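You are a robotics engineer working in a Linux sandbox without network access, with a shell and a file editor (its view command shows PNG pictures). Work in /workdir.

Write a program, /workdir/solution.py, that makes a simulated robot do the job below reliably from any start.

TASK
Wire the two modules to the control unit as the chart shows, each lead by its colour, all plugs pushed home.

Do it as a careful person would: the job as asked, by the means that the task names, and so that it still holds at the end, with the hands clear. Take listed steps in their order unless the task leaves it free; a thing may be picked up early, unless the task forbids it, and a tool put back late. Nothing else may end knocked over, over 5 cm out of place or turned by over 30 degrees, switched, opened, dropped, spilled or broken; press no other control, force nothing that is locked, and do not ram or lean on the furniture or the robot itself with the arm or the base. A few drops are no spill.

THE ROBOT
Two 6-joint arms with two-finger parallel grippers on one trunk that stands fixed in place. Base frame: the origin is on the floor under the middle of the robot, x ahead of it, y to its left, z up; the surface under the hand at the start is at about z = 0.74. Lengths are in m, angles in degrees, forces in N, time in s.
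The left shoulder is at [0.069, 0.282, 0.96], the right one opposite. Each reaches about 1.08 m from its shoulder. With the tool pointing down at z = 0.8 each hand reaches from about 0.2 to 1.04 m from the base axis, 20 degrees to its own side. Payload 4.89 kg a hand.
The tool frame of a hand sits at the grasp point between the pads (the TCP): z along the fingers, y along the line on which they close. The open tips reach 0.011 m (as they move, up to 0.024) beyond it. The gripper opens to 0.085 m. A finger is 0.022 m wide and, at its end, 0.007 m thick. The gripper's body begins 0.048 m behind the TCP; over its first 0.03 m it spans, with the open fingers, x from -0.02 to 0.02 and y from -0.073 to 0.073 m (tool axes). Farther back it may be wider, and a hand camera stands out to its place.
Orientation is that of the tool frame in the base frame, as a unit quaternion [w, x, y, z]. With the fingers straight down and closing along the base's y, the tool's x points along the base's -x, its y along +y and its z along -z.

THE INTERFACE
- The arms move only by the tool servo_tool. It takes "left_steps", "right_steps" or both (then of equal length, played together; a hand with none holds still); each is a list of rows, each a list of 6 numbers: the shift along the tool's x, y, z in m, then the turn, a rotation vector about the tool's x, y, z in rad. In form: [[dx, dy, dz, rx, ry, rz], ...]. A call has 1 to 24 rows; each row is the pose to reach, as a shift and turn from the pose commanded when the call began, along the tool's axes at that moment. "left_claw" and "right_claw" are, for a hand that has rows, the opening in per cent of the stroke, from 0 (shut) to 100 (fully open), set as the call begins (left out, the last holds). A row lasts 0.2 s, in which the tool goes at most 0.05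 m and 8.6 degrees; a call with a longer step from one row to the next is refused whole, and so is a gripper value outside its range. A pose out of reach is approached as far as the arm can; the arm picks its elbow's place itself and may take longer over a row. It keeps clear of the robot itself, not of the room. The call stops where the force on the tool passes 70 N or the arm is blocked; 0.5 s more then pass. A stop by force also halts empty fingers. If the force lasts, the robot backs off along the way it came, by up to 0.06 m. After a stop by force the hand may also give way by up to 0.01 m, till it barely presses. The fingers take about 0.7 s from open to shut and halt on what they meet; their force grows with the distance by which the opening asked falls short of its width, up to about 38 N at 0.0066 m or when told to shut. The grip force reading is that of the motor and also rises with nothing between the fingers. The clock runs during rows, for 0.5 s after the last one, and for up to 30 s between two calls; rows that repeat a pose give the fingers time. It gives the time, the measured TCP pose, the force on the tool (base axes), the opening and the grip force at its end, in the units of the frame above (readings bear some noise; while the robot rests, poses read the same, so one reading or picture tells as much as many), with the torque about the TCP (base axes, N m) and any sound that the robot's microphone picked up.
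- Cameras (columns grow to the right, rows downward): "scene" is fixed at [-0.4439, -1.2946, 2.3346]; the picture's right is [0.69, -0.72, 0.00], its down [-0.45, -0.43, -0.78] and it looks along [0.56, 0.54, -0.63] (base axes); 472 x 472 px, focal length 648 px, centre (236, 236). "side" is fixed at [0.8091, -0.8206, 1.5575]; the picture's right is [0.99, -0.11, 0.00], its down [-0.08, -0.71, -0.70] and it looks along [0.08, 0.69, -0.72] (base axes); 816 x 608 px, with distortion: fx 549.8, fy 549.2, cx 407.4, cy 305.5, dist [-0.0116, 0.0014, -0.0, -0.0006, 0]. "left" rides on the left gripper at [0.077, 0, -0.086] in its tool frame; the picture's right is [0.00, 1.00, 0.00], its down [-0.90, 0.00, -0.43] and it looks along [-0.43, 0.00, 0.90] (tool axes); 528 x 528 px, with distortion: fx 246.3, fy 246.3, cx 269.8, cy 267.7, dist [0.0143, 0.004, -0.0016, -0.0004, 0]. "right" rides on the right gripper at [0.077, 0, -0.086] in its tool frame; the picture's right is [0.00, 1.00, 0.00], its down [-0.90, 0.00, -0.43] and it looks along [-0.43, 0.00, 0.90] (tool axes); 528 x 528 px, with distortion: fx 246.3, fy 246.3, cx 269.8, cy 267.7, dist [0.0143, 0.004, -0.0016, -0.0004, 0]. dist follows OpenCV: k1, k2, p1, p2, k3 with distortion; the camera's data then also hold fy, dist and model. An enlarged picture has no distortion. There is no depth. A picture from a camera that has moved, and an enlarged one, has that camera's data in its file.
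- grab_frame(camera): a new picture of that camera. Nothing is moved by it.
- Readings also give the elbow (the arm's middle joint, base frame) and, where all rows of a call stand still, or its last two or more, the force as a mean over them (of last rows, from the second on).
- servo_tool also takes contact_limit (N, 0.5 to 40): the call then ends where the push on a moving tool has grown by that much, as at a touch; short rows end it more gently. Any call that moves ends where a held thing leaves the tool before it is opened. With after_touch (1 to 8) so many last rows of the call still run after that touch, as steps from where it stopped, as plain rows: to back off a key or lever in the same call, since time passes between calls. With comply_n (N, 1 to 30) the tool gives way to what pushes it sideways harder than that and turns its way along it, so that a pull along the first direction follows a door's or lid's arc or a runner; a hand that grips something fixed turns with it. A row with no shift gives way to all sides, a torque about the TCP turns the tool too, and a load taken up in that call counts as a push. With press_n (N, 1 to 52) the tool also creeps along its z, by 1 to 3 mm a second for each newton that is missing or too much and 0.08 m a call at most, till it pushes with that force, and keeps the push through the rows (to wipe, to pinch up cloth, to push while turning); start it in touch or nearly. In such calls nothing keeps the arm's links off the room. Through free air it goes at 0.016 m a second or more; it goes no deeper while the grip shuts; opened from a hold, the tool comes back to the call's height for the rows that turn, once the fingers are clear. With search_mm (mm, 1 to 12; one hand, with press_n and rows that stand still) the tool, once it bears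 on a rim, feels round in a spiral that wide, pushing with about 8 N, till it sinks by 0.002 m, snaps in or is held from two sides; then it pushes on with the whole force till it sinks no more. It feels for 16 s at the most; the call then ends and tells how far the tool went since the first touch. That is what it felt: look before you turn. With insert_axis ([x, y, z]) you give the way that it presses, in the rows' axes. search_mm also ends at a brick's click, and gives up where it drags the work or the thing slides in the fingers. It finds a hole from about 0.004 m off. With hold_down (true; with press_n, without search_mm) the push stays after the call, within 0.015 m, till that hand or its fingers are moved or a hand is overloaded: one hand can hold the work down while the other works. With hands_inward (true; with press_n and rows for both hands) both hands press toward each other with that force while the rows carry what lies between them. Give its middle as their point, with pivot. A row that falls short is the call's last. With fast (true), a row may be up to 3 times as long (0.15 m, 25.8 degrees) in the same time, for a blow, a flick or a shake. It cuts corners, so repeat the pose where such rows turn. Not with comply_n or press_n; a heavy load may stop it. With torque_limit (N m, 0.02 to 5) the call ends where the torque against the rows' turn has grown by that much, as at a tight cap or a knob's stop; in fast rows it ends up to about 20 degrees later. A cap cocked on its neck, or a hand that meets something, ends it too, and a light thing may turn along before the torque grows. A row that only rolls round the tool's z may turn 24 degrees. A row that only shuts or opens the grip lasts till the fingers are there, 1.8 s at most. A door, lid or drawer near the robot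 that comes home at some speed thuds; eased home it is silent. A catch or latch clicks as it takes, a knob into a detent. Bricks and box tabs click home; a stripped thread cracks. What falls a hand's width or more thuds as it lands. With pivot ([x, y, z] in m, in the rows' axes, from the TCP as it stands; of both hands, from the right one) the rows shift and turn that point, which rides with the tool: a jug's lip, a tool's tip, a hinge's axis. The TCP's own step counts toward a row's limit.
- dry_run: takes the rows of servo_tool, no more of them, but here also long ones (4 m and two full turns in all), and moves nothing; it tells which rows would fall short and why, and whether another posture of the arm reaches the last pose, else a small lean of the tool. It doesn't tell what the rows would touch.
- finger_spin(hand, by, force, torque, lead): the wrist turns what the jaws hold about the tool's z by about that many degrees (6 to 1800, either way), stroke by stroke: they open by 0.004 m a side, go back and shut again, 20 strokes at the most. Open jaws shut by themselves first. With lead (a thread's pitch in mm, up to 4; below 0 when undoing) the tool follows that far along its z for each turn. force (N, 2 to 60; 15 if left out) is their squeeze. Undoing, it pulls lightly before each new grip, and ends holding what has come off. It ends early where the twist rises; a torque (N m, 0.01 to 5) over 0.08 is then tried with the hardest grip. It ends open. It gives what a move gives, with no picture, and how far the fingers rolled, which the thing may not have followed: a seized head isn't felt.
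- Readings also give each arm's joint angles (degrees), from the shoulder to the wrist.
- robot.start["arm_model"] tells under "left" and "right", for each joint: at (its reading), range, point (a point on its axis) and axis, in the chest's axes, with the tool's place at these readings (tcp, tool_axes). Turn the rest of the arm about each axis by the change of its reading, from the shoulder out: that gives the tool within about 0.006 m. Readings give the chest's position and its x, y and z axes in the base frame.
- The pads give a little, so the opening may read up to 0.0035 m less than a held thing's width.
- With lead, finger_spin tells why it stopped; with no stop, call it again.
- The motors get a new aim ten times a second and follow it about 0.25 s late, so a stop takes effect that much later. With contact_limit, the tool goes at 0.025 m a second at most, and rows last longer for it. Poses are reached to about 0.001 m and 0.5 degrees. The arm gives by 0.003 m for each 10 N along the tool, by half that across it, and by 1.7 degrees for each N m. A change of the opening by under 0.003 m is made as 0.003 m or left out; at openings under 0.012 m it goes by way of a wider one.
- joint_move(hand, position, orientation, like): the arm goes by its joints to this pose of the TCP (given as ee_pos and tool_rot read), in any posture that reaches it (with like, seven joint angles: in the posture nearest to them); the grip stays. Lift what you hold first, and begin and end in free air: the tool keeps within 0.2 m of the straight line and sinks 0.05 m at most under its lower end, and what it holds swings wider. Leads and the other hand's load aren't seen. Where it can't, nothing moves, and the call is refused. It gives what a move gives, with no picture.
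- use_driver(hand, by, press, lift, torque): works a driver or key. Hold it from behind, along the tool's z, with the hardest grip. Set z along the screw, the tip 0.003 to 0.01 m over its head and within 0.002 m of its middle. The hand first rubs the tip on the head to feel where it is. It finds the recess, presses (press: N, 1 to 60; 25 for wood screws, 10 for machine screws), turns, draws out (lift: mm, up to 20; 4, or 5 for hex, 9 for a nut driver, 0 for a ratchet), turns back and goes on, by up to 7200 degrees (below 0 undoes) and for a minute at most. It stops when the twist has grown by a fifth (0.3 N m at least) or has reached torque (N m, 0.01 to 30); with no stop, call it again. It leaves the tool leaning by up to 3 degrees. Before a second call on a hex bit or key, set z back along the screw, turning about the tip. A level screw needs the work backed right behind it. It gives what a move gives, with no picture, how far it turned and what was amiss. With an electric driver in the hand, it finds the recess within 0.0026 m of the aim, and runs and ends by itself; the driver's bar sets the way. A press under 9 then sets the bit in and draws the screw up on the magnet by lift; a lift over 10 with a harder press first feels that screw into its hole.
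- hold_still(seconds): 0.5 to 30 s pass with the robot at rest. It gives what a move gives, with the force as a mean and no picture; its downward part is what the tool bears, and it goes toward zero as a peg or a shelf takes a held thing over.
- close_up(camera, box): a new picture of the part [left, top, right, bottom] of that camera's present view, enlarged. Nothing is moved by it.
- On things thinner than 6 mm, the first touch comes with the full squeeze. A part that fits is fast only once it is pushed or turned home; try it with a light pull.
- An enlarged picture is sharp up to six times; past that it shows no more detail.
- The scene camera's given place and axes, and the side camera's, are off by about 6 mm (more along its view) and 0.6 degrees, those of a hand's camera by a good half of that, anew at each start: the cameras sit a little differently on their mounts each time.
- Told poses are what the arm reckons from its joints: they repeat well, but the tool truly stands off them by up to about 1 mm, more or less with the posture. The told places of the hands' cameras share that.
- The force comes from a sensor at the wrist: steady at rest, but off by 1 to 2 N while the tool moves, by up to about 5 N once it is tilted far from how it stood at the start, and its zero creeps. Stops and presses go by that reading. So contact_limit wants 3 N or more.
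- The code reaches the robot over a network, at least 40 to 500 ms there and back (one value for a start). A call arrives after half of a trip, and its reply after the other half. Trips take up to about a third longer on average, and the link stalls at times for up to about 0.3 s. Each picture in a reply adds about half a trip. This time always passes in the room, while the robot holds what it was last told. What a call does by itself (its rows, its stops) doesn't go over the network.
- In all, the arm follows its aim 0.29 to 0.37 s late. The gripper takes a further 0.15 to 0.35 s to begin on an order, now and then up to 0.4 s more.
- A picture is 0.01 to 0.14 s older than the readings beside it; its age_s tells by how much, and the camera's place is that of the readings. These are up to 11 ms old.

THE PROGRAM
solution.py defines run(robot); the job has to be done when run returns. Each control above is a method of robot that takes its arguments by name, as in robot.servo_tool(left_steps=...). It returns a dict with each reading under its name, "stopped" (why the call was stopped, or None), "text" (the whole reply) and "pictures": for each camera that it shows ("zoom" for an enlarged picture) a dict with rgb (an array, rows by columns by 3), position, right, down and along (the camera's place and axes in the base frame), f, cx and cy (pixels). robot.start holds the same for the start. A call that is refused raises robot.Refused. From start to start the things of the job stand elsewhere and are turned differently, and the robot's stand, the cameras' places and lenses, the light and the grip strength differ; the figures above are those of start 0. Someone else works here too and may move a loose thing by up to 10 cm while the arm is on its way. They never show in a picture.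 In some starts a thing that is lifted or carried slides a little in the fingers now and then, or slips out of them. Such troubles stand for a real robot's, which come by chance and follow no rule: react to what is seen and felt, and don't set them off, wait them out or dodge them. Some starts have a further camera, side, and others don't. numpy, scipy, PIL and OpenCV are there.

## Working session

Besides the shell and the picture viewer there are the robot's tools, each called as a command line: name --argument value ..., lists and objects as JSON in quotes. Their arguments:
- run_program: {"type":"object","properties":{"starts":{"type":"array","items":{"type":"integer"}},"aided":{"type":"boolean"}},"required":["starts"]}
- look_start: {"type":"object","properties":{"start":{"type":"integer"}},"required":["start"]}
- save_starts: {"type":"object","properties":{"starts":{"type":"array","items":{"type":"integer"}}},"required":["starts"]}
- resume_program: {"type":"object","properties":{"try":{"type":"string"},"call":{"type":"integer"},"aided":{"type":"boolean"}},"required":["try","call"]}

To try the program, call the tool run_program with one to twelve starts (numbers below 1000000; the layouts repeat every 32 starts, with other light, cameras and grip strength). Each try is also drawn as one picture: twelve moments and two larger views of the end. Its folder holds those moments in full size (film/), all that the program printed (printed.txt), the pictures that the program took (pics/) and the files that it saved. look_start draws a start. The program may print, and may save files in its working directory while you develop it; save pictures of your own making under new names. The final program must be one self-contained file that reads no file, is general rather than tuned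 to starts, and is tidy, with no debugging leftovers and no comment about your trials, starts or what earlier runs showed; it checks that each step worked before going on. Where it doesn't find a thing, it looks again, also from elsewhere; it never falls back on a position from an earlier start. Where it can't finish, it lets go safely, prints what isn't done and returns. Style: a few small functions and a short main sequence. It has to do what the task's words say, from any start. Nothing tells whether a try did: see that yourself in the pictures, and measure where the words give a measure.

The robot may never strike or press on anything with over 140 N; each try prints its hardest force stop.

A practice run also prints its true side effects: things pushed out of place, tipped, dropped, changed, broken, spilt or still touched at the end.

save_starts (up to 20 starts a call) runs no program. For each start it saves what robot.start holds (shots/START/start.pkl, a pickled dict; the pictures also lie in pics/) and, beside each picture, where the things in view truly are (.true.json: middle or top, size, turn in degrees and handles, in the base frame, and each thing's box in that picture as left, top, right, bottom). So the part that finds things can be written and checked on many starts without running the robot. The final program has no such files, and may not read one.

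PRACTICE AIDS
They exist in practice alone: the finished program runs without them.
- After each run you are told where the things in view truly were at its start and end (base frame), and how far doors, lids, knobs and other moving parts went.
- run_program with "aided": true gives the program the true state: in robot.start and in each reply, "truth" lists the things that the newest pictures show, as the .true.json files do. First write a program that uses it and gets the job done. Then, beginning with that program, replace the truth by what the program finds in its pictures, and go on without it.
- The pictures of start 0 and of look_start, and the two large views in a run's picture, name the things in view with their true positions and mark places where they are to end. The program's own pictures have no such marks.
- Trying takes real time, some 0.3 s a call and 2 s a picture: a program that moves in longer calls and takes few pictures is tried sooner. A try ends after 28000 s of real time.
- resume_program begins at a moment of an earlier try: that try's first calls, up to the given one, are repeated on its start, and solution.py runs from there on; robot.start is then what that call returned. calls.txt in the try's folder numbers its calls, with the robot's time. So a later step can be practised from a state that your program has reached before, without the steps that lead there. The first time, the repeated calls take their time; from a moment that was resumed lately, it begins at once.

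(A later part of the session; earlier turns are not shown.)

```bash
cd /workdir && cat src/3_robot.py
```

```text
# ---------------------------------------------------------------- hands

class Hand:
    """An arm with its gripper and camera."""

    def __init__(self, robot, side):
        self.robot, self.side = robot, side
        self.name = "left" if side == LEFT else "right"
        self.shoulder = np.add(robot.start["chest position"], robot.start["arm_model"][self.name]["point"][0])
        self.mount_error = np.zeros(6)
        self.plug = None  # the held plug's pose in the tool frame
        self.other = None
        self.read(robot.start)
        self.camera = View(robot.start["pictures"][self.name], self.mount_error)
        self.mount = inverse(self.pose) @ self.camera.told

    def read(self, reply):
        w, x, y, z = reply[self.name + "_tool_rot"]
        self.pose = twist(np.r_[reply[self.name + "_ee_pos"], Rotation.from_quat([x, y, z, w]).as_rotvec()])
        self.force = np.array(reply[self.name + "_contact_force"])
        self.width = reply[self.name + "_grip_width"]
        self.snapped = "snap" in reply["text"]
        self.moment = np.array(reply[self.name + "_moment"])  # DEV

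    def play(self, rows, opening=None, **options):
        """One call of rows; tells why it was stopped, if it was."""
        options = {key: value for key, value in options.items() if value is not None}
        options[self.name + "_steps"] = [[float(value) for value in row] for row in rows]
        if opening is not None:
            options[self.name + "_claw"] = min(100.0, 100 * opening / STROKE)
        try:
            reply = self.robot.servo_tool(**options)
        except self.robot.Refused as refusal:
            raise Retry(f"a move was refused: {refusal}") from None
        self.read(reply)
        self.other.read(reply)
        if reply["stopped"]: note("   STOP", self.name, reply["stopped"][:60], self.force)  # DEV
        return reply["stopped"]

    def follow(self, path, opening=None, **options):
        """Plays a path of tool poses; tells why it was stopped, if it was."""
        for first in range(0, len(path), 24):
            here = inverse(self.pose)
            stopped = self.play([untwist(here @ frame) for frame in path[first:first + 24]], opening, **options)
            if stopped:
                return stopped
        return None

    def move(self, *goals, opening=None, step=0.045, **options):
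        """Goes through these tool poses in free air, and back again if something holds the hand."""
        path = [self.pose]
        for goal in goals:
            path += poses_between(path[-1], goal, step)
        stopped = self.follow(path[1:], opening, **options)
        if "force" in (stopped or "") or np.linalg.norm(self.force) > 15:
            reached = int(np.argmin([np.linalg.norm(frame - self.pose) for frame in path]))
            note("   CAUGHT", self.name, self.force, reached, len(path))  # DEV
            self.follow(path[reached::-1])
            raise Caught(f"the {self.name} hand was caught on its way")
        if stopped or np.linalg.norm(self.pose[:3, 3] - path[-1][:3, 3]) > 0.008:
            raise Retry(stopped or f"the {self.name} arm fell short of its goal")

    def feel_to(self, goal):
        """Goes slowly to a pose nearby, and no further than to a touch."""
        if self.follow(poses_between(self.pose, goal, 0.01), contact_limit=4):
            self.shift([0, 0, 0.001])

    def shift(self, offset, **options):
        """Shifts the commanded pose by an offset in base axes; tells why it was stopped, if it was."""
        count = int(np.linalg.norm(offset) / 0.02) + 1
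        local = self.pose[:3, :3].T @ offset
        return self.play([np.r_[local * min(1, (k + 1) / count), 0, 0, 0] for k in range(count + 1)], **options)

    def travel(self, goal, opening=None):
        """Goes to a pose over the top of everything on the bench, unless it is close by."""
        way = untwist(inverse(self.pose) @ goal)
        if apart(self.pose, goal) < 0.04 and np.linalg.norm(way[3:]) < 0.4:
            if np.abs(way).max() > 0.003:
                self.move(goal, opening=opening)
            return
        up = [placed(frame, [*frame[:2, 3], max(frame[2, 3], TRAVEL_HEIGHT)]) for frame in (self.pose, goal)]
        if self.pose[2, 3] < TRAVEL_HEIGHT - 0.03 and opening is not None and opening > self.width + 0.02:
            self.move(up[0])
        self.move(*up, goal, opening=opening)

    def go(self, goal, opening=None):
        """Travels to a pose after the other hand has made room."""
        self.make_room(goal)
        self.travel(goal, opening)

    def make_room(self, goal):
        if self.other.plug is None and self.side * (goal[1, 3] - self.other.pose[1, 3]) < 0.45:
            self.other.park()

    def grip(self, opening):
        self.play([np.zeros(6)] * 3, opening)

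    def park(self):
        self.travel(tool_down((0.55, 0.5 * self.side, BENCH + 0.27)))

    def look(self, point=None, radius=0.0):
        """A picture: the whole one, or enlarged to a radius round a point."""
        if point is None:
            picture = self.robot.grab_frame(camera=self.name)["pictures"][self.name]
        else:
            to_camera = inverse(self.pose @ self.mount @ twist(self.mount_error))
            size = len(self.camera.rgb)
            half = np.clip(self.camera.lens["f"] * radius / max(apply(to_camera, point)[2], 0.05), size / 12, size / 2)
            middle = np.clip(self.camera.pixels(point, to_camera), half, size - half)
            box = [float(value) for value in (*(middle - half), *(middle + half))]
            picture = self.robot.close_up(camera=self.name, box=box)["pictures"]["zoom"]
        return View(picture, self.mount_error, [apply(self.pose, part) for part in gripper_parts(self.width)])

    def aimed_at(self, point, distance, yaw, tilt):
        """The tool pose that has a point at that distance, a little above the middle of the picture."""
        tool = tool_down(yaw=yaw, tilt=tilt)
        return placed(tool, point - apply(tool @ self.mount, [0, -0.15 * distance, distance]))

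    def reaches(self, tool):
        """Whether the arm takes that pose with a bent elbow and with room at the wrist."""
        wrist = apply(tool, [0, 0, -0.242]) - self.shoulder
        offset = 0.134  # of the wrist from the plane of the arm
        pan = np.arctan2(wrist[1], wrist[0]) + self.side * np.arcsin(offset / max(np.hypot(*wrist[:2]), offset))
        forearm_end = wrist - 0.1 * unit(np.cross(tool[:3, 2], [-np.sin(pan), np.cos(pan), 0]))
        return forearm_end @ forearm_end < 0.803 ** 2 + offset ** 2 and abs(tool_yaw(tool) - np.degrees(pan)) < 160


def tool_yaw(tool):
    return np.degrees(np.arctan2(-tool[0, 1], tool[1, 1]))


def poses_between(start, goal, step):
    """Tool poses from start to goal; the wrist turns the way that keeps clear of its end stops."""
    yaws = tool_yaw(start), tool_yaw(goal)
    first, last = (pose(yaw=-yaw) @ placed(frame, 0) for yaw, frame in zip(yaws, (start, goal)))
    lean, shift = untwist(inverse(first) @ last), goal[:3, 3] - start[:3, 3]
    turn = abs(yaws[1] - yaws[0]) + np.degrees(np.linalg.norm(lean))
    count = int(np.ceil(max(np.linalg.norm(shift) / step, turn / 7.5, 1e-6)))
    return [pose(start[:3, 3] + t * shift, yaws[0] + t * (yaws[1] - yaws[0])) @ first @ twist(t * lean)
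            for t in np.arange(1, count + 1) / count]


def gripper_points(opening):
    """Points on the outside of the gripper, in the tool frame; the first eight are the fingertips'."""
    sections = [(FINGER_TIP, 0.011, opening / 2), (FINGER_TIP, 0.011, opening / 2 + 0.0075),
                (0.004, 0.011, opening / 2 + 0.011), (-0.012, 0.014, opening / 2 + 0.019),
                (-0.028, 0.018, opening / 2 + 0.036), (-0.055, 0.02, 0.068), (-0.075, 0.022, 0.07),
                (-0.085, 0.04, 0.045)]
    parts = [grid((-x, x), (-y, y), [z]) for z, x, y in sections]
    camera = grid((0.06, 0.11), (-0.022, 0.022), (-0.075, -0.12))
    socket_block = grid([-0.065], (-0.025, 0.025), (-0.08, -0.14))
    return np.concatenate(parts + [camera, socket_block])


def gripper_parts(opening):
    """The corners of the gripper's pads, links and body, as they hide things from its camera."""
    inner, tip = opening / 2 - 0.001, FINGER_TIP - 0.012 * (opening / STROKE) ** 3
    pad = np.r_[grid((-0.012, 0.011), (inner, inner + 0.01), [tip]),
                grid((-0.012, 0.012), (inner, inner + 0.016), [tip - 0.04])]
    links = np.r_[grid((-0.02, 0.012), (inner - 0.003, inner + 0.025), [tip - 0.035]),
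                  grid((-0.03, 0.018), (0.015, 0.075), [-0.055])]
    body = grid((-0.03, 0.01), (-0.06, 0.06), (-0.048, -0.07))
    return [pad, links, pad * [1, -1, 1], links * [1, -1, 1], body]


# ---------------------------------------------------------------- the bench

class End:
    """One end of a lead: where its plug was seen or is sought, and the socket that it goes to."""

    def __init__(self, colour, side, box, socket):
        self.colour, self.side, self.box, self.socket = colour, side, box, socket
        self.pose = self.other = self.hand = None
        self.seen = self.home = False
        self.layer = 0  # the higher, the later it was laid over other leads

    def __str__(self):
        return f"{self.colour} plug for {self.box} {self.socket}"

    @property
    def loose(self):
        return not self.home and self.hand is None

    @property
    def held(self):
        """The plug's pose in the fingers of its hand."""
        return self.hand.pose @ self.hand.plug

    def swap(self, twin):
        """Exchanges the plugs that are meant by two ends."""
        self.pose, self.layer, twin.pose, twin.layer = twin.pose, twin.layer, self.pose, self.layer

    def seat(self, box):
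        """The plug's pose when it is home in a box with that pose."""
        return box @ pose((-BODY[0], LABELS[self.box][self.socket][0], SOCKET_HEIGHT))


class Bench:
    """The hands and what they have seen."""

    def __init__(self, robot):
        self.hands = {side: Hand(robot, side) for side in (LEFT, RIGHT)}
        self.hands[LEFT].other, self.hands[RIGHT].other = self.hands[RIGHT], self.hands[LEFT]
        self.boxes, self.overviews, self.edge, self.leads = {}, {}, None, []
        for colour, left, right in CHART:
            ends = End(colour, LEFT, *left), End(colour, RIGHT, *right)
            ends[0].other, ends[1].other = ends[1], ends[0]
            self.leads.append(ends)
        self.ends = [end for lead in self.leads for end in lead]

    @property
    def middle(self):
        return (self.boxes["A"][1, 3] + self.boxes["B"][1, 3]) / 2

    @property
    def wired(self):
        return [lead for lead in self.leads if all(end.home for end in lead)]

    def seat(self, end):
        return end.seat(self.boxes[end.box])

    def free_hands(self, near):
        """The empty hands, the one on the side of that pose first."""
        hands = [hand for hand in self.hands.values() if hand.plug is None]
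        return sorted(hands, key=lambda hand: -hand.side * (near[1, 3] - self.middle))

    def lying(self, but=None):
        """The loose plugs whose places are known."""
        return [end for end in self.ends if end.loose and end.seen and end is not but]

    def face(self, low, high):
        """The x of the foremost face between two values of y, or else of the nearest box."""
        gaps = {name: max(box[1, 3] - 0.1 - max(low, high), min(low, high) - box[1, 3] - 0.1, 0)
                for name, box in self.boxes.items()}
        return min(self.corners(name)[:, 0].min() for name in gaps if gaps[name] == min(gaps.values()))

    def corners(self, name, margin=0.0):
        depth, width, height = BOX_SIZE[name]
        return apply(self.boxes[name], grid((-margin, depth), (-width / 2 - margin, width / 2 + margin), (0, height)))

    def gap(self, points):
        """The least distance of these points from the boxes."""
        def from_box(name):
            depth, width, height = BOX_SIZE[name]
            from_middle = apply(inverse(self.boxes[name]), points) - [depth / 2, 0, 0]
            beyond = np.abs(from_middle) - [depth / 2, width / 2, height]
            return np.linalg.norm(np.maximum(beyond, 0), axis=1).min()

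        return min(from_box(name) for name in self.boxes)

    def outside_bow(self, lead, places):
        """How far these places (x, y) lie outside the bow that a lead makes between its sockets."""
        left, right = (self.seat(end)[:2, 3] for end in lead)
        middle, half = (left + right) / 2, (left - right) / 2
        depth = np.sqrt(max(2 * (LENGTH[lead[0].colour] / np.pi) ** 2 - half @ half, 1e-4))
        angles = np.linspace(0, np.pi, 60)[:, None]
        bow = middle + np.cos(angles) * half - np.sin(angles) * [depth, 0]
        inside = np.hypot(np.minimum(places[:, 0] - middle[0], 0) / depth, (places[:, 1] - middle[1]) / half[1]) < 1
        return np.linalg.norm(places[:, None] - bow, axis=-1).min(1) * np.where(inside, -1, 1)


def search_box(boxes, view, name):
    """A box's pose in a view, or None. It has to stand in a row with the known boxes, as the modules look alike."""
    def in_row(box):
        return all(0.17 < (known[1, 3] - box[1, 3]) / (row.index(name) - row.index(other)) < 0.43
                   for other, known in boxes.items() if other != name)

    row = list(LABELS)
    box, share = best_of(fit_box(view, name, guess) for guess in list(filter(in_row, box_guesses(view, name)))[:4])
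    if share < 0.8: note("  search_box", name, None if box is None else show(box), round(share, 2))  # DEV
    return box if share > 0.35 else None


def find_boxes(bench):
    """Finds the three boxes, then looks at them from several sides to calibrate the cameras."""
    boxes, sightings = bench.boxes, []
    boxes.clear()
    for side, module in ((LEFT, "A"), (RIGHT, "B")):
        hand = bench.hands[side]
        hand.mount_error[:] = 0
        for x, y in product((0.85, 0.75, 0.95), (0.12, 0.25, 0.0)):
            hand.go(hand.aimed_at((x, side * y, BENCH + 0.06), 0.33, 0, 25), STROKE)
            view = hand.look()
            if "unit" not in boxes and (box := search_box(boxes, view, "unit")) is not None:
                boxes["unit"] = box
            if "unit" in boxes and (box := search_box(boxes, view, module)) is not None:
                boxes[module] = box
                break
        else:
            raise Retry(f"module {module} or the control unit wasn't found")
        for name, yaw, tilt in ((module, 35, 30), (module, 0, 10), (module, -35, 30), ("unit", -15 * side, 30)):
            middle = apply(boxes[name], (0, 0, 0.065))
            hand.go(hand.aimed_at(middle, 0.26, heading(boxes[name]) + yaw, tilt))
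            view = hand.look(middle, 0.12)
            if (box := search_box(boxes, view, name)) is not None:
                boxes[name] = box
                sightings.append((view, name, box))
    shares = calibrate(boxes, sightings, [hand.mount_error for hand in bench.hands.values()])
    note("calibrated", np.round(shares, 2), {n: show(b) for n, b in bench.boxes.items()}, [np.round(h.mount_error * 1000, 1) for h in bench.hands.values()])  # DEV
    if sum(share > 0.15 for share in shares) < 7:
        raise Retry("the views of the boxes don't agree")
    for end in bench.ends:
        x, y = (0.03, 0.44 * SHORT_LEADS[end.colour]) if end.colour in SHORT_LEADS else (-0.12, 0.29 * end.side)
        end.pose = pose((bench.face(-1, 1) + x, bench.middle + y, BENCH))


def find_edge(view, y):
    """The x of the bench's front edge: where the dark floor ends."""
    xs = np.arange(0.5, 0.72, 0.002)
    pixels = view.pixels(grid(xs, y + np.linspace(-0.1, 0.1, 21), [BENCH]))
    level = np.median(view.colours(pixels).mean(-1).reshape(len(xs), -1), axis=1)
    return xs[np.nan_to_num(level[3:] - level[:-3]).argmax() + 2]


def plugs_in(bench, view, colour, around, reach):
    """The loose plugs of a colour that a view shows within reach of a point."""
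    hidden = [bench.corners(name, 0.002) for name in bench.boxes]
    hidden += [apply(bench.seat(end), grid((-0.022, 0.015), (-0.01, 0.01), (-0.009, 0.009)))
               for end in bench.ends if end.home and end.colour == colour]
    front = bench.edge + 0.002 if colour == "black" else bench.edge - 0.02
    area = ((max(front, around[0] - reach), min(bench.face(-1, 1) + 0.28, around[0] + reach)),
            (max(bench.middle - 0.7, around[1] - reach), min(bench.middle + 0.7, around[1] + reach)))
    return spot_plugs(view, colour, area, hidden)


def match(bench, found, reach, least_share):
    """Tells for the loose ends which of the found plugs, listed by colour, is theirs."""
    matches = {}
    for colour, plugs in found.items():
        ends = [end for end in bench.ends if end.colour == colour and end.loose]
        plugs = [(plug, share) for plug, share in plugs if share > least_share]
        costs = np.reshape([np.sqrt(apart(end.pose, plug)) - 0.6 * share if apart(end.pose, plug) < reach else 9
                            for end in ends for plug, share in plugs], (len(ends), len(plugs)))
        matches.update({ends[row]: plugs[column][0] for row, column in zip(*linear_sum_assignment(costs))
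                        if costs[row, column] < 9})
    return matches


def survey(bench, wanted):
    """Looks over the bench, from more and more places, till these ends are seen. Returns those that weren't."""
    spots = [(hand, pose((bench.face(-1, 1) - x, bench.middle + side * y, BENCH)))
             for side, hand in bench.hands.items() if hand.plug is None
             for x, y in ((0.08, 0.27), (-0.06, 0.48), (0.05, 0.03), (0.17, 0.48), (0.19, 0.15))]
    found = {end.colour: [] for end in bench.ends if end.loose}
    missing, matches, looked = [end for end in wanted if end.loose], {}, []
    while missing and spots:
        spots.sort(key=lambda spot: min(apart(spot[1], end.pose) for end in missing))
        hand, spot = spots.pop(0)
        hand.go(hand.aimed_at(spot[:3, 3], 0.32, 0, 0), STROKE)
        view = hand.look()
        if hand not in looked:
            bench.overviews[hand.side] = view
        looked.append(hand)
        bench.edge = bench.edge or find_edge(view, spot[1, 3])
        for colour, plugs in found.items():
            plugs = sorted(plugs + plugs_in(bench, view, colour, spot[:3, 3], 0.32), key=lambda plug: -plug[1])
            found[colour] = [(plug, share) for k, (plug, share) in enumerate(plugs)
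                             if all(apart(plug, better) > 0.02 for better, _ in plugs[:k])]
        matches = match(bench, found, 0.22 + 0.03 * len(looked), max(0.45, 0.65 - 0.05 * len(looked)))
        missing = [end for end in wanted if end.loose and end not in matches]
    if missing:
        matches = match(bench, found, 2, 0.45)
    for end, plug in matches.items():
        end.pose, end.seen = plug, True
    note("survey", len(looked), [str(e) for e in missing], {c: [(show(p), round(s, 2)) for p, s in f] for c, f in found.items() if f})  # DEV
    return [end for end in wanted if end.loose and end not in matches]
```

```bash
cd /workdir && sed -n 1,400p src/4_job.py
```

```text
# ---------------------------------------------------------------- taking and laying plugs

def grasp(yaw, tilt):
    """A tool's pose in a plug's frame. With yaw 0 or 180 it takes the sides, with 90 the body's ends."""
    lean = np.radians(abs(tilt))
    lowest = 0.0015 if yaw % 180 == 0 else 0.013 - FINGER_HALF_WIDTH * np.sin(lean)
    height = lowest - BODY[2] + FINGER_TIP * np.cos(lean) + FINGER_HALF_WIDTH * np.sin(lean)
    back = -0.002 if yaw % 180 == 0 else 0
    return tool_down((back, 0, 0), yaw, tilt) @ pose((0, 0, -height / np.cos(lean)))


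def levelled(plug):
    """A lying plug's pose as the closing fingers will square it up."""
    pitch = -np.degrees(np.arcsin(plug[2, 0]))
    if abs(pitch) < 5 and plug[2, 3] < BENCH + BODY[2] + 0.0025:
        return pose((*plug[:2, 3], BENCH + BODY[2]), heading(plug))
    return pose((*plug[:2, 3], max(plug[2, 3], BENCH + BODY[2])), heading(plug), np.clip(pitch, -20, 20))


def turn_left_to_do(end, plug):
    """By how much a plug has to turn to face the boxes without a loop in its lead."""
    return (end.side * heading(plug) + 60) % 360 - 60


def room_for(bench, end, tool, opening):
    """How far the fingers in that pose keep from the other plugs; none if the gripper meets a box or the bench."""
    points = apply(tool, gripper_points(opening))
    if bench.gap(points) < 0.004 or points[8:, 2].min() < BENCH + 0.005:
        return 0
    fingers = apply(tool, grid((-0.007, 0, 0.007), (-opening / 2 - 0.004, opening / 2 + 0.004), (0.02, 0.005, -0.01)))
    others = [other.pose for other in bench.lying(end)] + [bench.seat(other) for other in bench.ends if other.home]
    return min((np.linalg.norm(fingers[:, None] - apply(other, grid(np.linspace(-0.014, 0.018, 5), [0], [0])),
                               axis=-1).min() for other in others), default=1)


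def choose_grasp(bench, end, goal, plugging):
    """The best hand, grasp and opening that can take a plug where it lies and bring it to the goal, or None."""
    styles = [(0, 15), (0, 25), (0, 7), (0, 33)]
    if not plugging:
        styles += [(180, 15), (180, 0), (0, -10), (180, 28), (0, -25), (90, 15), (-90, 15), (90, 30), (-90, 30)]
    plug, tight = levelled(end.pose), [(None, 0.008)]
    hands = sorted(bench.hands.values(), key=lambda hand: -hand.side * (plug[1, 3] + goal[1, 3] - 2 * bench.middle))
    if plugging and end.colour == "blue" and not end.other.home:
        hands = [bench.hands[end.side]]
    for hand, play, (yaw, tilt) in product(hands, (0.014, 0.008), styles):
        hold, opening = grasp(yaw, tilt), 2 * BODY[0 if yaw % 180 else 1] + play
        start, finish = plug @ hold, goal @ hold
        turn = end.side * (turn_left_to_do(end, goal) - turn_left_to_do(end, plug))
        if (hand.plug is None and abs(tool_yaw(finish) - tool_yaw(start) - turn) < 90
                and all(hand.reaches(tool) for tool in (start, raised(start, 0.09), finish, raised(finish, 0.06)))
                and (plugging or room_for(bench, end, finish, opening) > ROOM)):
            room = room_for(bench, end, start, opening)
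            if room > ROOM:
                return hand, hold, opening
            tight.append(((hand, hold, opening), room))
    return None if plugging else best_of(tight)[0]


def examine(bench, end, view, reach):
    """Measures a loose plug in a close view."""
    twins = [other.pose for other in bench.lying(end) if other.colour == end.colour]
    plugs = [(plug, share - 5 * apart(plug, end.pose))
             for plug, share in plugs_in(bench, view, end.colour, end.pose[:3, 3], reach)
             if all(apart(plug, twin) > min(0.015, apart(plug, end.pose)) for twin in twins)]
    guess = best_of(plugs)[0] if plugs else end.pose
    plug, share = best_of(
        fit_plug(view, end.colour, pose((*guess[:2, 3], BENCH + body[2]), heading(guess)), LYING, body)
        for body in (BODY, ON_ITS_SIDE))
    flat = plug, share  # DEV
    if share < 0.85:
        plug, share = best_of([(plug, share + 0.05)] + [
            fit_plug(view, end.colour, raised(guess, up) @ pose(roll=roll), ANYHOW)
            for up, roll in ((0, 0), (0.003, 30), (0.003, 60))])
    note("  examine", end, show(flat[0]), np.round([flat[1]], 2), *([] if plug is flat[0] else [show(plug), np.round(share, 2), truth(plug)]))  # DEV
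    if share < 0.45:
        raise Retry(f"the {end} isn't where it was")
    return plug


def measure_hold(end):
    """Measures how the plug sits in the fingers; tells whether that is about as expected."""
    hand, expected = end.hand, end.held
    body, trust = (ON_ITS_SIDE, 0.02) if hand.width < NARROW else (BODY, 0.1)  # in a hold that hasn't slipped
    view = hand.look(expected[:3, 3], 0.026)
    plug, share = fit_plug(view, end.colour, expected, HELD, body, held=True)
    tight = plug, share  # DEV
    if share < 0.8:
        plug, share = best_of([(plug, share + trust)] + [
            fit_plug(view, end.colour, expected @ pose((x, 0, z), pitch=pitch), SLIPPED, body, held=True)
            for x, z, pitch in [(0, 0, 0), *product((-0.004, 0.004), (-0.004, 0.002), (-10, 10))]])
    note("  hold", show(inverse(expected) @ tight[0]), round(tight[1], 2), *([] if plug is tight[0] else [show(inverse(expected) @ plug), round(share, 2)]), "true", truth(expected), "width", hand.width)  # DEV
    keep("hold", view, end.colour, expected, hand.pose)  # DEV
    if share < 0.4:
        raise Retry(f"the {end} isn't seen in the fingers")
    hand.plug = inverse(hand.pose) @ plug
    return np.linalg.norm(untwist(inverse(expected) @ plug) / np.repeat([0.004, 0.08], 3)) < 1


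def close_on(end, hand, plug, tool):
    """Lowers the open fingers round a plug and grips it."""
    hand.feel_to(tool)
    hand.grip(0)
    hand.plug, end.hand = inverse(hand.pose) @ plug, hand
    note("  gripped", hand.name, hand.width, "off", show(inverse(tool) @ hand.pose), hand.force, "yaw", round(tool_yaw(inverse(plug) @ tool)), "tilt", round(np.degrees(np.arccos(-(inverse(plug) @ tool)[2, 2]))), "tips", round(1000 * (apply(hand.pose, gripper_points(0.017))[:8, 2].min() - BENCH), 1))  # DEV
    if abs(hand.width - 2 * np.abs(hand.plug[1, :3]) @ BODY) > 0.0025:
        raise Retry(f"the fingers didn't close squarely on the {end}")


def draw(bench, cable, *offsets):
    """Pinches a lead at that pose on it, draws it through these offsets and lets go. Tells whether a hand could."""
    for hand, yaw in product(bench.free_hands(cable), (0, 180)):
        tool = tool_down((*cable[:2, 3], BENCH + FINGER_TIP + 0.001), heading(cable) + yaw)
        if all(hand.reaches(stop) and bench.gap(apply(stop, gripper_points(PINCH))) > 0.004
               for stop in (tool, pose(offsets[-1]) @ tool)):
            hand.go(raised(tool, 0.05), PINCH)
            hand.feel_to(tool)
            hand.grip(0)
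            note("  pinched", hand.width, show(inverse(tool) @ hand.pose))  # DEV
            try:
                hand.move(*[pose(offset) @ hand.pose for offset in offsets], contact_limit=GUARD)
            finally:
                hand.grip(PINCH)
                hand.move(raised(hand.pose, 0.07), contact_limit=GUARD)
            return True
    return False


def map_cables(bench, end, view):
    """The course of a lying plug's lead in a view from above, and the places (x, y) of all else that is in the way."""
    plug = levelled(end.pose)
    points = level_plane(np.add.outer(plug[:2, 3], (-0.28, 0.28)), BENCH + CABLE)[::2, ::2].reshape(-1, 3)
    shown = spot_cables(view, points, [bench.corners(name, 0.002) for name in bench.boxes])
    places, own = points[:, :2], shown[end.colour]
    cables = np.any(list(shown.values()), axis=0) | (places[:, 0] < bench.edge)
    path = trace_cable(plug, places[own], places[cables])
    gaps = KDTree(np.linspace(path[:-1], path[1:], 4).reshape(-1, 2)).query(places)[0]
    own &= (gaps < 0.006) | (np.abs(apply(inverse(plug), points)[:, :2]) < (0.028, 0.015)).all(1)
    return path, np.r_[places[cables & ~own], [plug[:2, 3] + 1]]


def plan_draws(bench, end, path, obstacles):
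    """Ways to draw a plug back by its lead, the best first: the pinch's pose, its shift and the plug's."""
    def lack(room, places):
        return max(room - obstacles.query(places)[0].min(), 0)

    obstacles, plans = KDTree(obstacles), []
    anchor = None if end.other.loose else (bench.seat(end.other) if end.other.home else end.other.held)[:2, 3]
    for k, turn, length in product(range(3, min(len(path) - 1, 20)), range(-60, 61, 20), np.arange(0.03, 0.13, 0.015)):
        course = bearings(path[k + 1] - path[k - 1])
        shift = length * directions(course + turn)
        way = np.r_[path[:k], path[k] + np.arange(0, length + 0.01, 0.01)[:, None] * directions(course + turn)]
        stiff = 1 - k / 20  # near the pinch the lead moves with it, further off it follows its own course
        place = stiff * (path[0] + shift) + (1 - stiff) * way[round(100 * length)]
        cost = 3 * lack(0.021, way[k:k + 1]) + lack(0.012, way[k:]) + lack(0.035, [place]) + 0.04 * (length + k / 100)
        cost += 0.5 * max(0.07 - bench.gap([[*place, BENCH]]), 0) + max(bench.edge + 0.04 - way[-1, 0], 0)
        cost += sum(0.5 * np.clip(0.03 - bench.outside_bow(lead, place[None])[0], 0, 0.06) for lead in bench.wired)
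        if anchor is not None:
            reach = max(LENGTH[end.colour] - k / 100 - 0.05, np.linalg.norm(path[k] - anchor))
            cost += 3 * max(np.linalg.norm(path[k] + shift - anchor) - reach, 0)
        plans.append((cost, pose((*path[k], BENCH), course + 180), shift, place - path[0]))
    return [plan[1:] for plan in sorted(plans, key=lambda plan: plan[0])]


def draw_out(bench, end):
    """Pinches a plug's lead where it lies free, and draws the plug from a tight spot to a clear one."""
    for hand in bench.free_hands(end.pose)[:1]:
        hand.go(hand.aimed_at(apply(levelled(end.pose), (-0.06, 0, 0)), 0.28, 0, -15), STROKE)
        view = hand.look()
        keep("draw", view, end.colour, end.pose, bench.boxes, bench.edge)  # DEV
        for cable, shift, plug_shift in plan_draws(bench, end, *map_cables(bench, end, view))[:100]:
            if draw(bench, cable, (*shift / 2, 0.004), (*shift, 0.004)):
                note("  draw_out", end, show(cable), np.round(shift, 3), np.round(end.pose[:2, 3] + plug_shift, 3))  # DEV
                end.pose = pose((*plug_shift, 0)) @ end.pose
                survey(bench, [end])
                return True
    return False


def is_covered(bench, end, view):
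    """Whether another lead lies over a plug, or a fixed one so close that the fingers would take it too."""
    plug, boxes = levelled(end.pose), [bench.corners(name, 0.002) for name in bench.boxes]
    places = grid(np.arange(-0.07, 0.05, 0.001), np.arange(-0.035, 0.035, 0.001), [BODY[2]])
    body = grid((-0.018, 0.018), (-0.011, 0.011), (-0.01, 0.01))
    tail = np.r_[grid([-0.015], (-0.008, 0.008), (-0.008, 0.008)), grid([-0.1], (-0.05, 0.05), [-0.005])]
    points, own = apply(plug, places), [apply(plug, body), apply(plug, tail)]
    shown = spot_cables(view, points, boxes)
    shown[end.colour] = spot_cables(view, points, boxes + own)[end.colour]
    fixed = {left.colour for left, _ in bench.wired}
    counts = [(np.abs(places[where, :2]) < ((0.018, 0.016) if colour in fixed else (0.013, 0.006))).all(1).sum()
              for colour, where in shown.items()]
    if max(counts): note("  cables", dict(zip(shown, map(int, counts))))  # DEV
    return max(counts) >= 25


def lowest_grip(view, plug, tool):
    """A tool pose, raised as far as the fingertips need to stay above the bench and any lead beside the plug."""
    beside = apply(placed(plug, (*plug[:2, 3], BENCH + CABLE / 2)),
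                   grid(np.linspace(-0.014, 0.014, 8), np.r_[-0.024:-0.0135:0.002, 0.014:0.0245:0.002], [0]))
    floor = BENCH + 0.001 + CABLE * (view.shows_lead(beside).sum() > 2)
    return raised(tool, max(0, floor - apply(tool, gripper_points(2 * BODY[1]))[:8, 2].min()))


def take(bench, end, goal, plugging):
    """Looks at a plug from above and from close by, and grips it fit for that goal. Tells whether any grasp fits."""
    close = False
    for look in range(7):
        choice = choose_grasp(bench, end, goal, plugging)
        if choice is None:
            return False
        (hand, hold, opening), before = choice, end.pose
        hand.go(raised(levelled(before) @ hold, 0.035 if close else 0.09), opening)
        view = hand.look(before[:3, 3], 0.04 if close else 0.08)
        if not close: keep("far", view, end.colour, before, bench.boxes)  # DEV
        end.pose = examine(bench, end, view, 0.06 if close else 0.1)
        if close and apart(before, end.pose) < 0.004 and before[:3, 0] @ end.pose[:3, 0] > 0.9:
            plug = levelled(end.pose)
            try:
                close_on(end, hand, plug, lowest_grip(view, plug, plug @ hold))
            except Retry:
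                if end.hand is not None and hand.width < 0.012:
                    let_go(end)
                    draw_out(bench, end)
                raise
            return True
        close = close or look > 2 or not (is_covered(bench, end, view) and draw_out(bench, end))
    raise Retry(f"the views of the {end} don't agree")


def let_go(end, relief=(0, 0, 0)):
    """Opens the fingers, giving way by the relief, and lifts the hand off."""
    hand = end.hand
    end.pose, end.hand, hand.plug = end.held, None, None
    hand.shift(relief, opening=max(hand.width + 0.011, 0.028))
    hand.move(raised(hand.pose, 0.07), step=0.025)


def carry(end, *goals, guard=GUARD):
    """Moves a held plug through these poses, as long as the force on it stays under the guard."""
    hand = end.hand
    if hand.width > 0.012:
        hand.move(*[goal @ inverse(hand.plug) for goal in goals], step=0.025, contact_limit=guard)
    if hand.width < 0.012:
        raise Retry(f"the {end} slipped out")


def lay(bench, end, goal):
    """Carries a held plug over the other leads and sets it down."""
    hand, plug = end.hand, end.held
    height = max(plug[2, 3], goal[2, 3] + 0.035)
    carry(end, placed(plug, (*plug[:2, 3], height)), placed(goal, (*goal[:2, 3], height)), raised(goal, 0.01))
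    hand.feel_to(goal @ inverse(hand.plug))
    end.layer = 1 + max(other.layer for other in bench.ends)
    let_go(end)


def nearness(bench, end, places):
    """A cost for a plug at these places (x, y) that grows as other plugs leave the fingers no room."""
    return sum(4 * np.maximum(0.056 - np.linalg.norm(places - other.pose[:2, 3], axis=1), 0)
               for other in bench.lying(end))


def crowding(bench, end, places):
    """A cost for laying a plug at these places (x, y): on other leads, near other plugs or at the bench's edge."""
    view = bench.overviews[LEFT if places[:, 1].mean() > bench.middle else RIGHT]
    footprint = grid(np.linspace(-0.018, 0.018, 13), np.linspace(-0.02, 0.02, 5), [BENCH + CABLE / 2])
    cost = 0.6 * view.shows_lead(np.pad(places, ((0, 0), (0, 1)))[:, None] + footprint).mean(1)
    cost += 4 * np.maximum(bench.edge + 0.045 - places[:, 0], 0)
    return cost + 10 * np.maximum(np.abs(places[:, 1] - bench.middle) - 0.56, 0) + nearness(bench, end, places)


def lay_nearby(bench, end):
    plug = end.held
    x = min(plug[0, 3], bench.face(plug[1, 3] - 0.05, plug[1, 3] + 0.05) - 0.075)
    places = [x, plug[1, 3]] + grid(np.arange(-0.1, 0.011, 0.005), np.arange(-0.06, 0.061, 0.01))
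    costs = 0.5 * np.linalg.norm(places - plug[:2, 3], axis=1) + crowding(bench, end, places)
    if plug[2, 3] > BENCH + 0.025:
        carry(end, placed(plug, (x, *plug[1:3, 3])), guard=None)
    lay(bench, end, placed(plug, (*places[costs.argmin()], BENCH + BODY[2])))


def set_down(bench, end):
    """Empties the hand that took this plug: lays it at a free place, or else just lets go."""
    for step in (lay_nearby, lambda _, end: let_go(end)):
        try:
            if end.hand is not None:
                step(bench, end)
        except Retry as trouble:
            print(trouble)


def persist(step, bench, *ends, tries=4):
    """Tries a step on these ends till it works, setting them down after each failure; tells whether it did."""
    for _ in range(tries):
        note("==", step.__name__, *ends[:1], _)  # DEV
        try:
            step(bench, *ends)
            return True
        except (Retry, ValueError) as trouble:  # the latter where a picture leaves nothing to fit
            print(trouble)
            for end in ends:
                set_down(bench, end)
    return False


# ---------------------------------------------------------------- rearranging leads

def segment_distance(point, starts, finish):
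    along = np.clip(((point - starts) * (finish - starts)).sum(1) / ((finish - starts) ** 2).sum(1), 0, 1)
    return np.linalg.norm(point - starts - along[:, None] * (finish - starts), axis=1)


def relocate(bench, end, places, yaws, costs):
    """Lays a plug at the cheapest of these places (x, y) to which a hand can bring it; returns its index."""
    for index in np.argsort(costs)[:80:4]:
        goal = pose((*places[index], BENCH + BODY[2]), yaws[index])
        if take(bench, end, goal, False):
            note("  lay", end, show(goal), "cost", round(costs[index], 3))  # DEV
            lay(bench, end, goal)
            return index
    draw_out(bench, end)
    raise Retry(f"no hand could get at the {end}")


def find_overhang(bench, end):
    """Where a lead of that end's colour leaves the bench without coming back, or None."""
    for side, y in ((end.side, 0.1), (end.side, 0.35), (-end.side, 0.15)):
        hand, y = bench.hands[side], bench.middle + side * y
        if hand.plug is not None:
            continue
        for distance in (0.35, 0.22):
            hand.go(hand.aimed_at((bench.edge + 0.02, y, BENCH), distance, 0, 0), STROKE)
            cable = spot_overhang(hand.look(), end.colour, bench.edge, y)
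            if cable is None:
                break
            y = cable[1, 3]
        else:
            return cable
    return None


def pull_in(bench, end, cable):
    """Pinches a lead where it hangs below that pose at the edge, as low as it can, and lays its end on the bench."""
    hand, y = bench.free_hands(cable)[0], cable[1, 3] + 0.025 * cable[1, 0]
    x, inward = bench.face(y - 0.1, y + 0.1) - 0.11, np.sign(end.other.pose[1, 3] - y)
    for depth in (0.14, 0.08, 0.03):
        tool = tool_down((bench.edge - 0.027, y, BENCH - depth), 0, 45)
        before = pose((-0.05, 0, 0)) @ tool
        hand.go(before, STROKE)
        hand.feel_to(tool)
        hand.grip(0)
        note("  pull_in", end, show(cable), depth, hand.width, show(hand.pose))  # DEV
        if hand.width > 0.002:
            break
        hand.move(before, opening=STROKE)
    stops = [(bench.edge - 0.04, y, BENCH - depth), (bench.edge - 0.04, y, BENCH + 0.07 + depth),
             (x, y, BENCH + 0.07 + depth), (x, y + inward * depth, BENCH + 0.06)]
    try:
        hand.move(*[placed(tool, stop) for stop in stops], contact_limit=GUARD)
    finally:
        hand.grip(STROKE / 2)
    end.pose, end.seen = pose((x, y, BENCH)), False


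def find(bench, ends):
    """Makes sure of where these ends lie, and brings back any that hang over the edge."""
    for _ in range(3):
        missing = survey(bench, ends)
        if not missing:
            return
        cable = find_overhang(bench, missing[0])
        if cable is None:
            break
        pull_in(bench, missing[0], cable)
    raise Retry(f"the {missing[0]} isn't seen")


def hindrance(bench, places):
    """How much a plug at these places (x, y) would lie under the bows to come or under the sockets."""
    red, black, _, blue, _ = (np.maximum(0.05 - bench.outside_bow(lead, places), 0) for lead in bench.leads)
    faces = np.where(places[:, 1] > bench.middle, bench.face(bench.middle, 1), bench.face(-1, bench.middle))
    sockets = np.minimum(places[:, 0] - faces + 0.09, 0.38 - np.abs(places[:, 1] - bench.middle))
    return red + black + 0.3 * np.minimum(blue, 0.05) + np.maximum(sockets, 0)


def clearing_places(bench, end):
    """Places (x, y) for a long lead's plug, with its yaw, where the far plug would be drawn to, and a cost."""
    here, far = end.pose[:2, 3], end.other.pose[:2, 3]
    places = here + grid(np.arange(-0.22, 0.02, 0.005), end.side * np.arange(-0.04, 0.25, 0.01))
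    drawn = np.maximum(np.linalg.norm(places - far, axis=1) - LENGTH[end.colour], 0)
    trailing = far + drawn[:, None] * unit(here - far)
    behind = here + 0.58 * (far - here)
    worse = np.maximum(hindrance(bench, trailing) - hindrance(bench, far[None]), 0)
    costs = 3 * (hindrance(bench, places) + worse) + crowding(bench, end, places)
    costs += 0.25 * np.linalg.norm(places - here, axis=1) + 0.3 * drawn + 0.5 * nearness(bench, end.other, trailing)
    for other in bench.lying(end):
        costs += 4 * np.maximum(0.035 - segment_distance(other.pose[:2, 3], places, behind), 0)
    return places, bearings(places - behind), trailing, costs


def move_out(bench, end):
```

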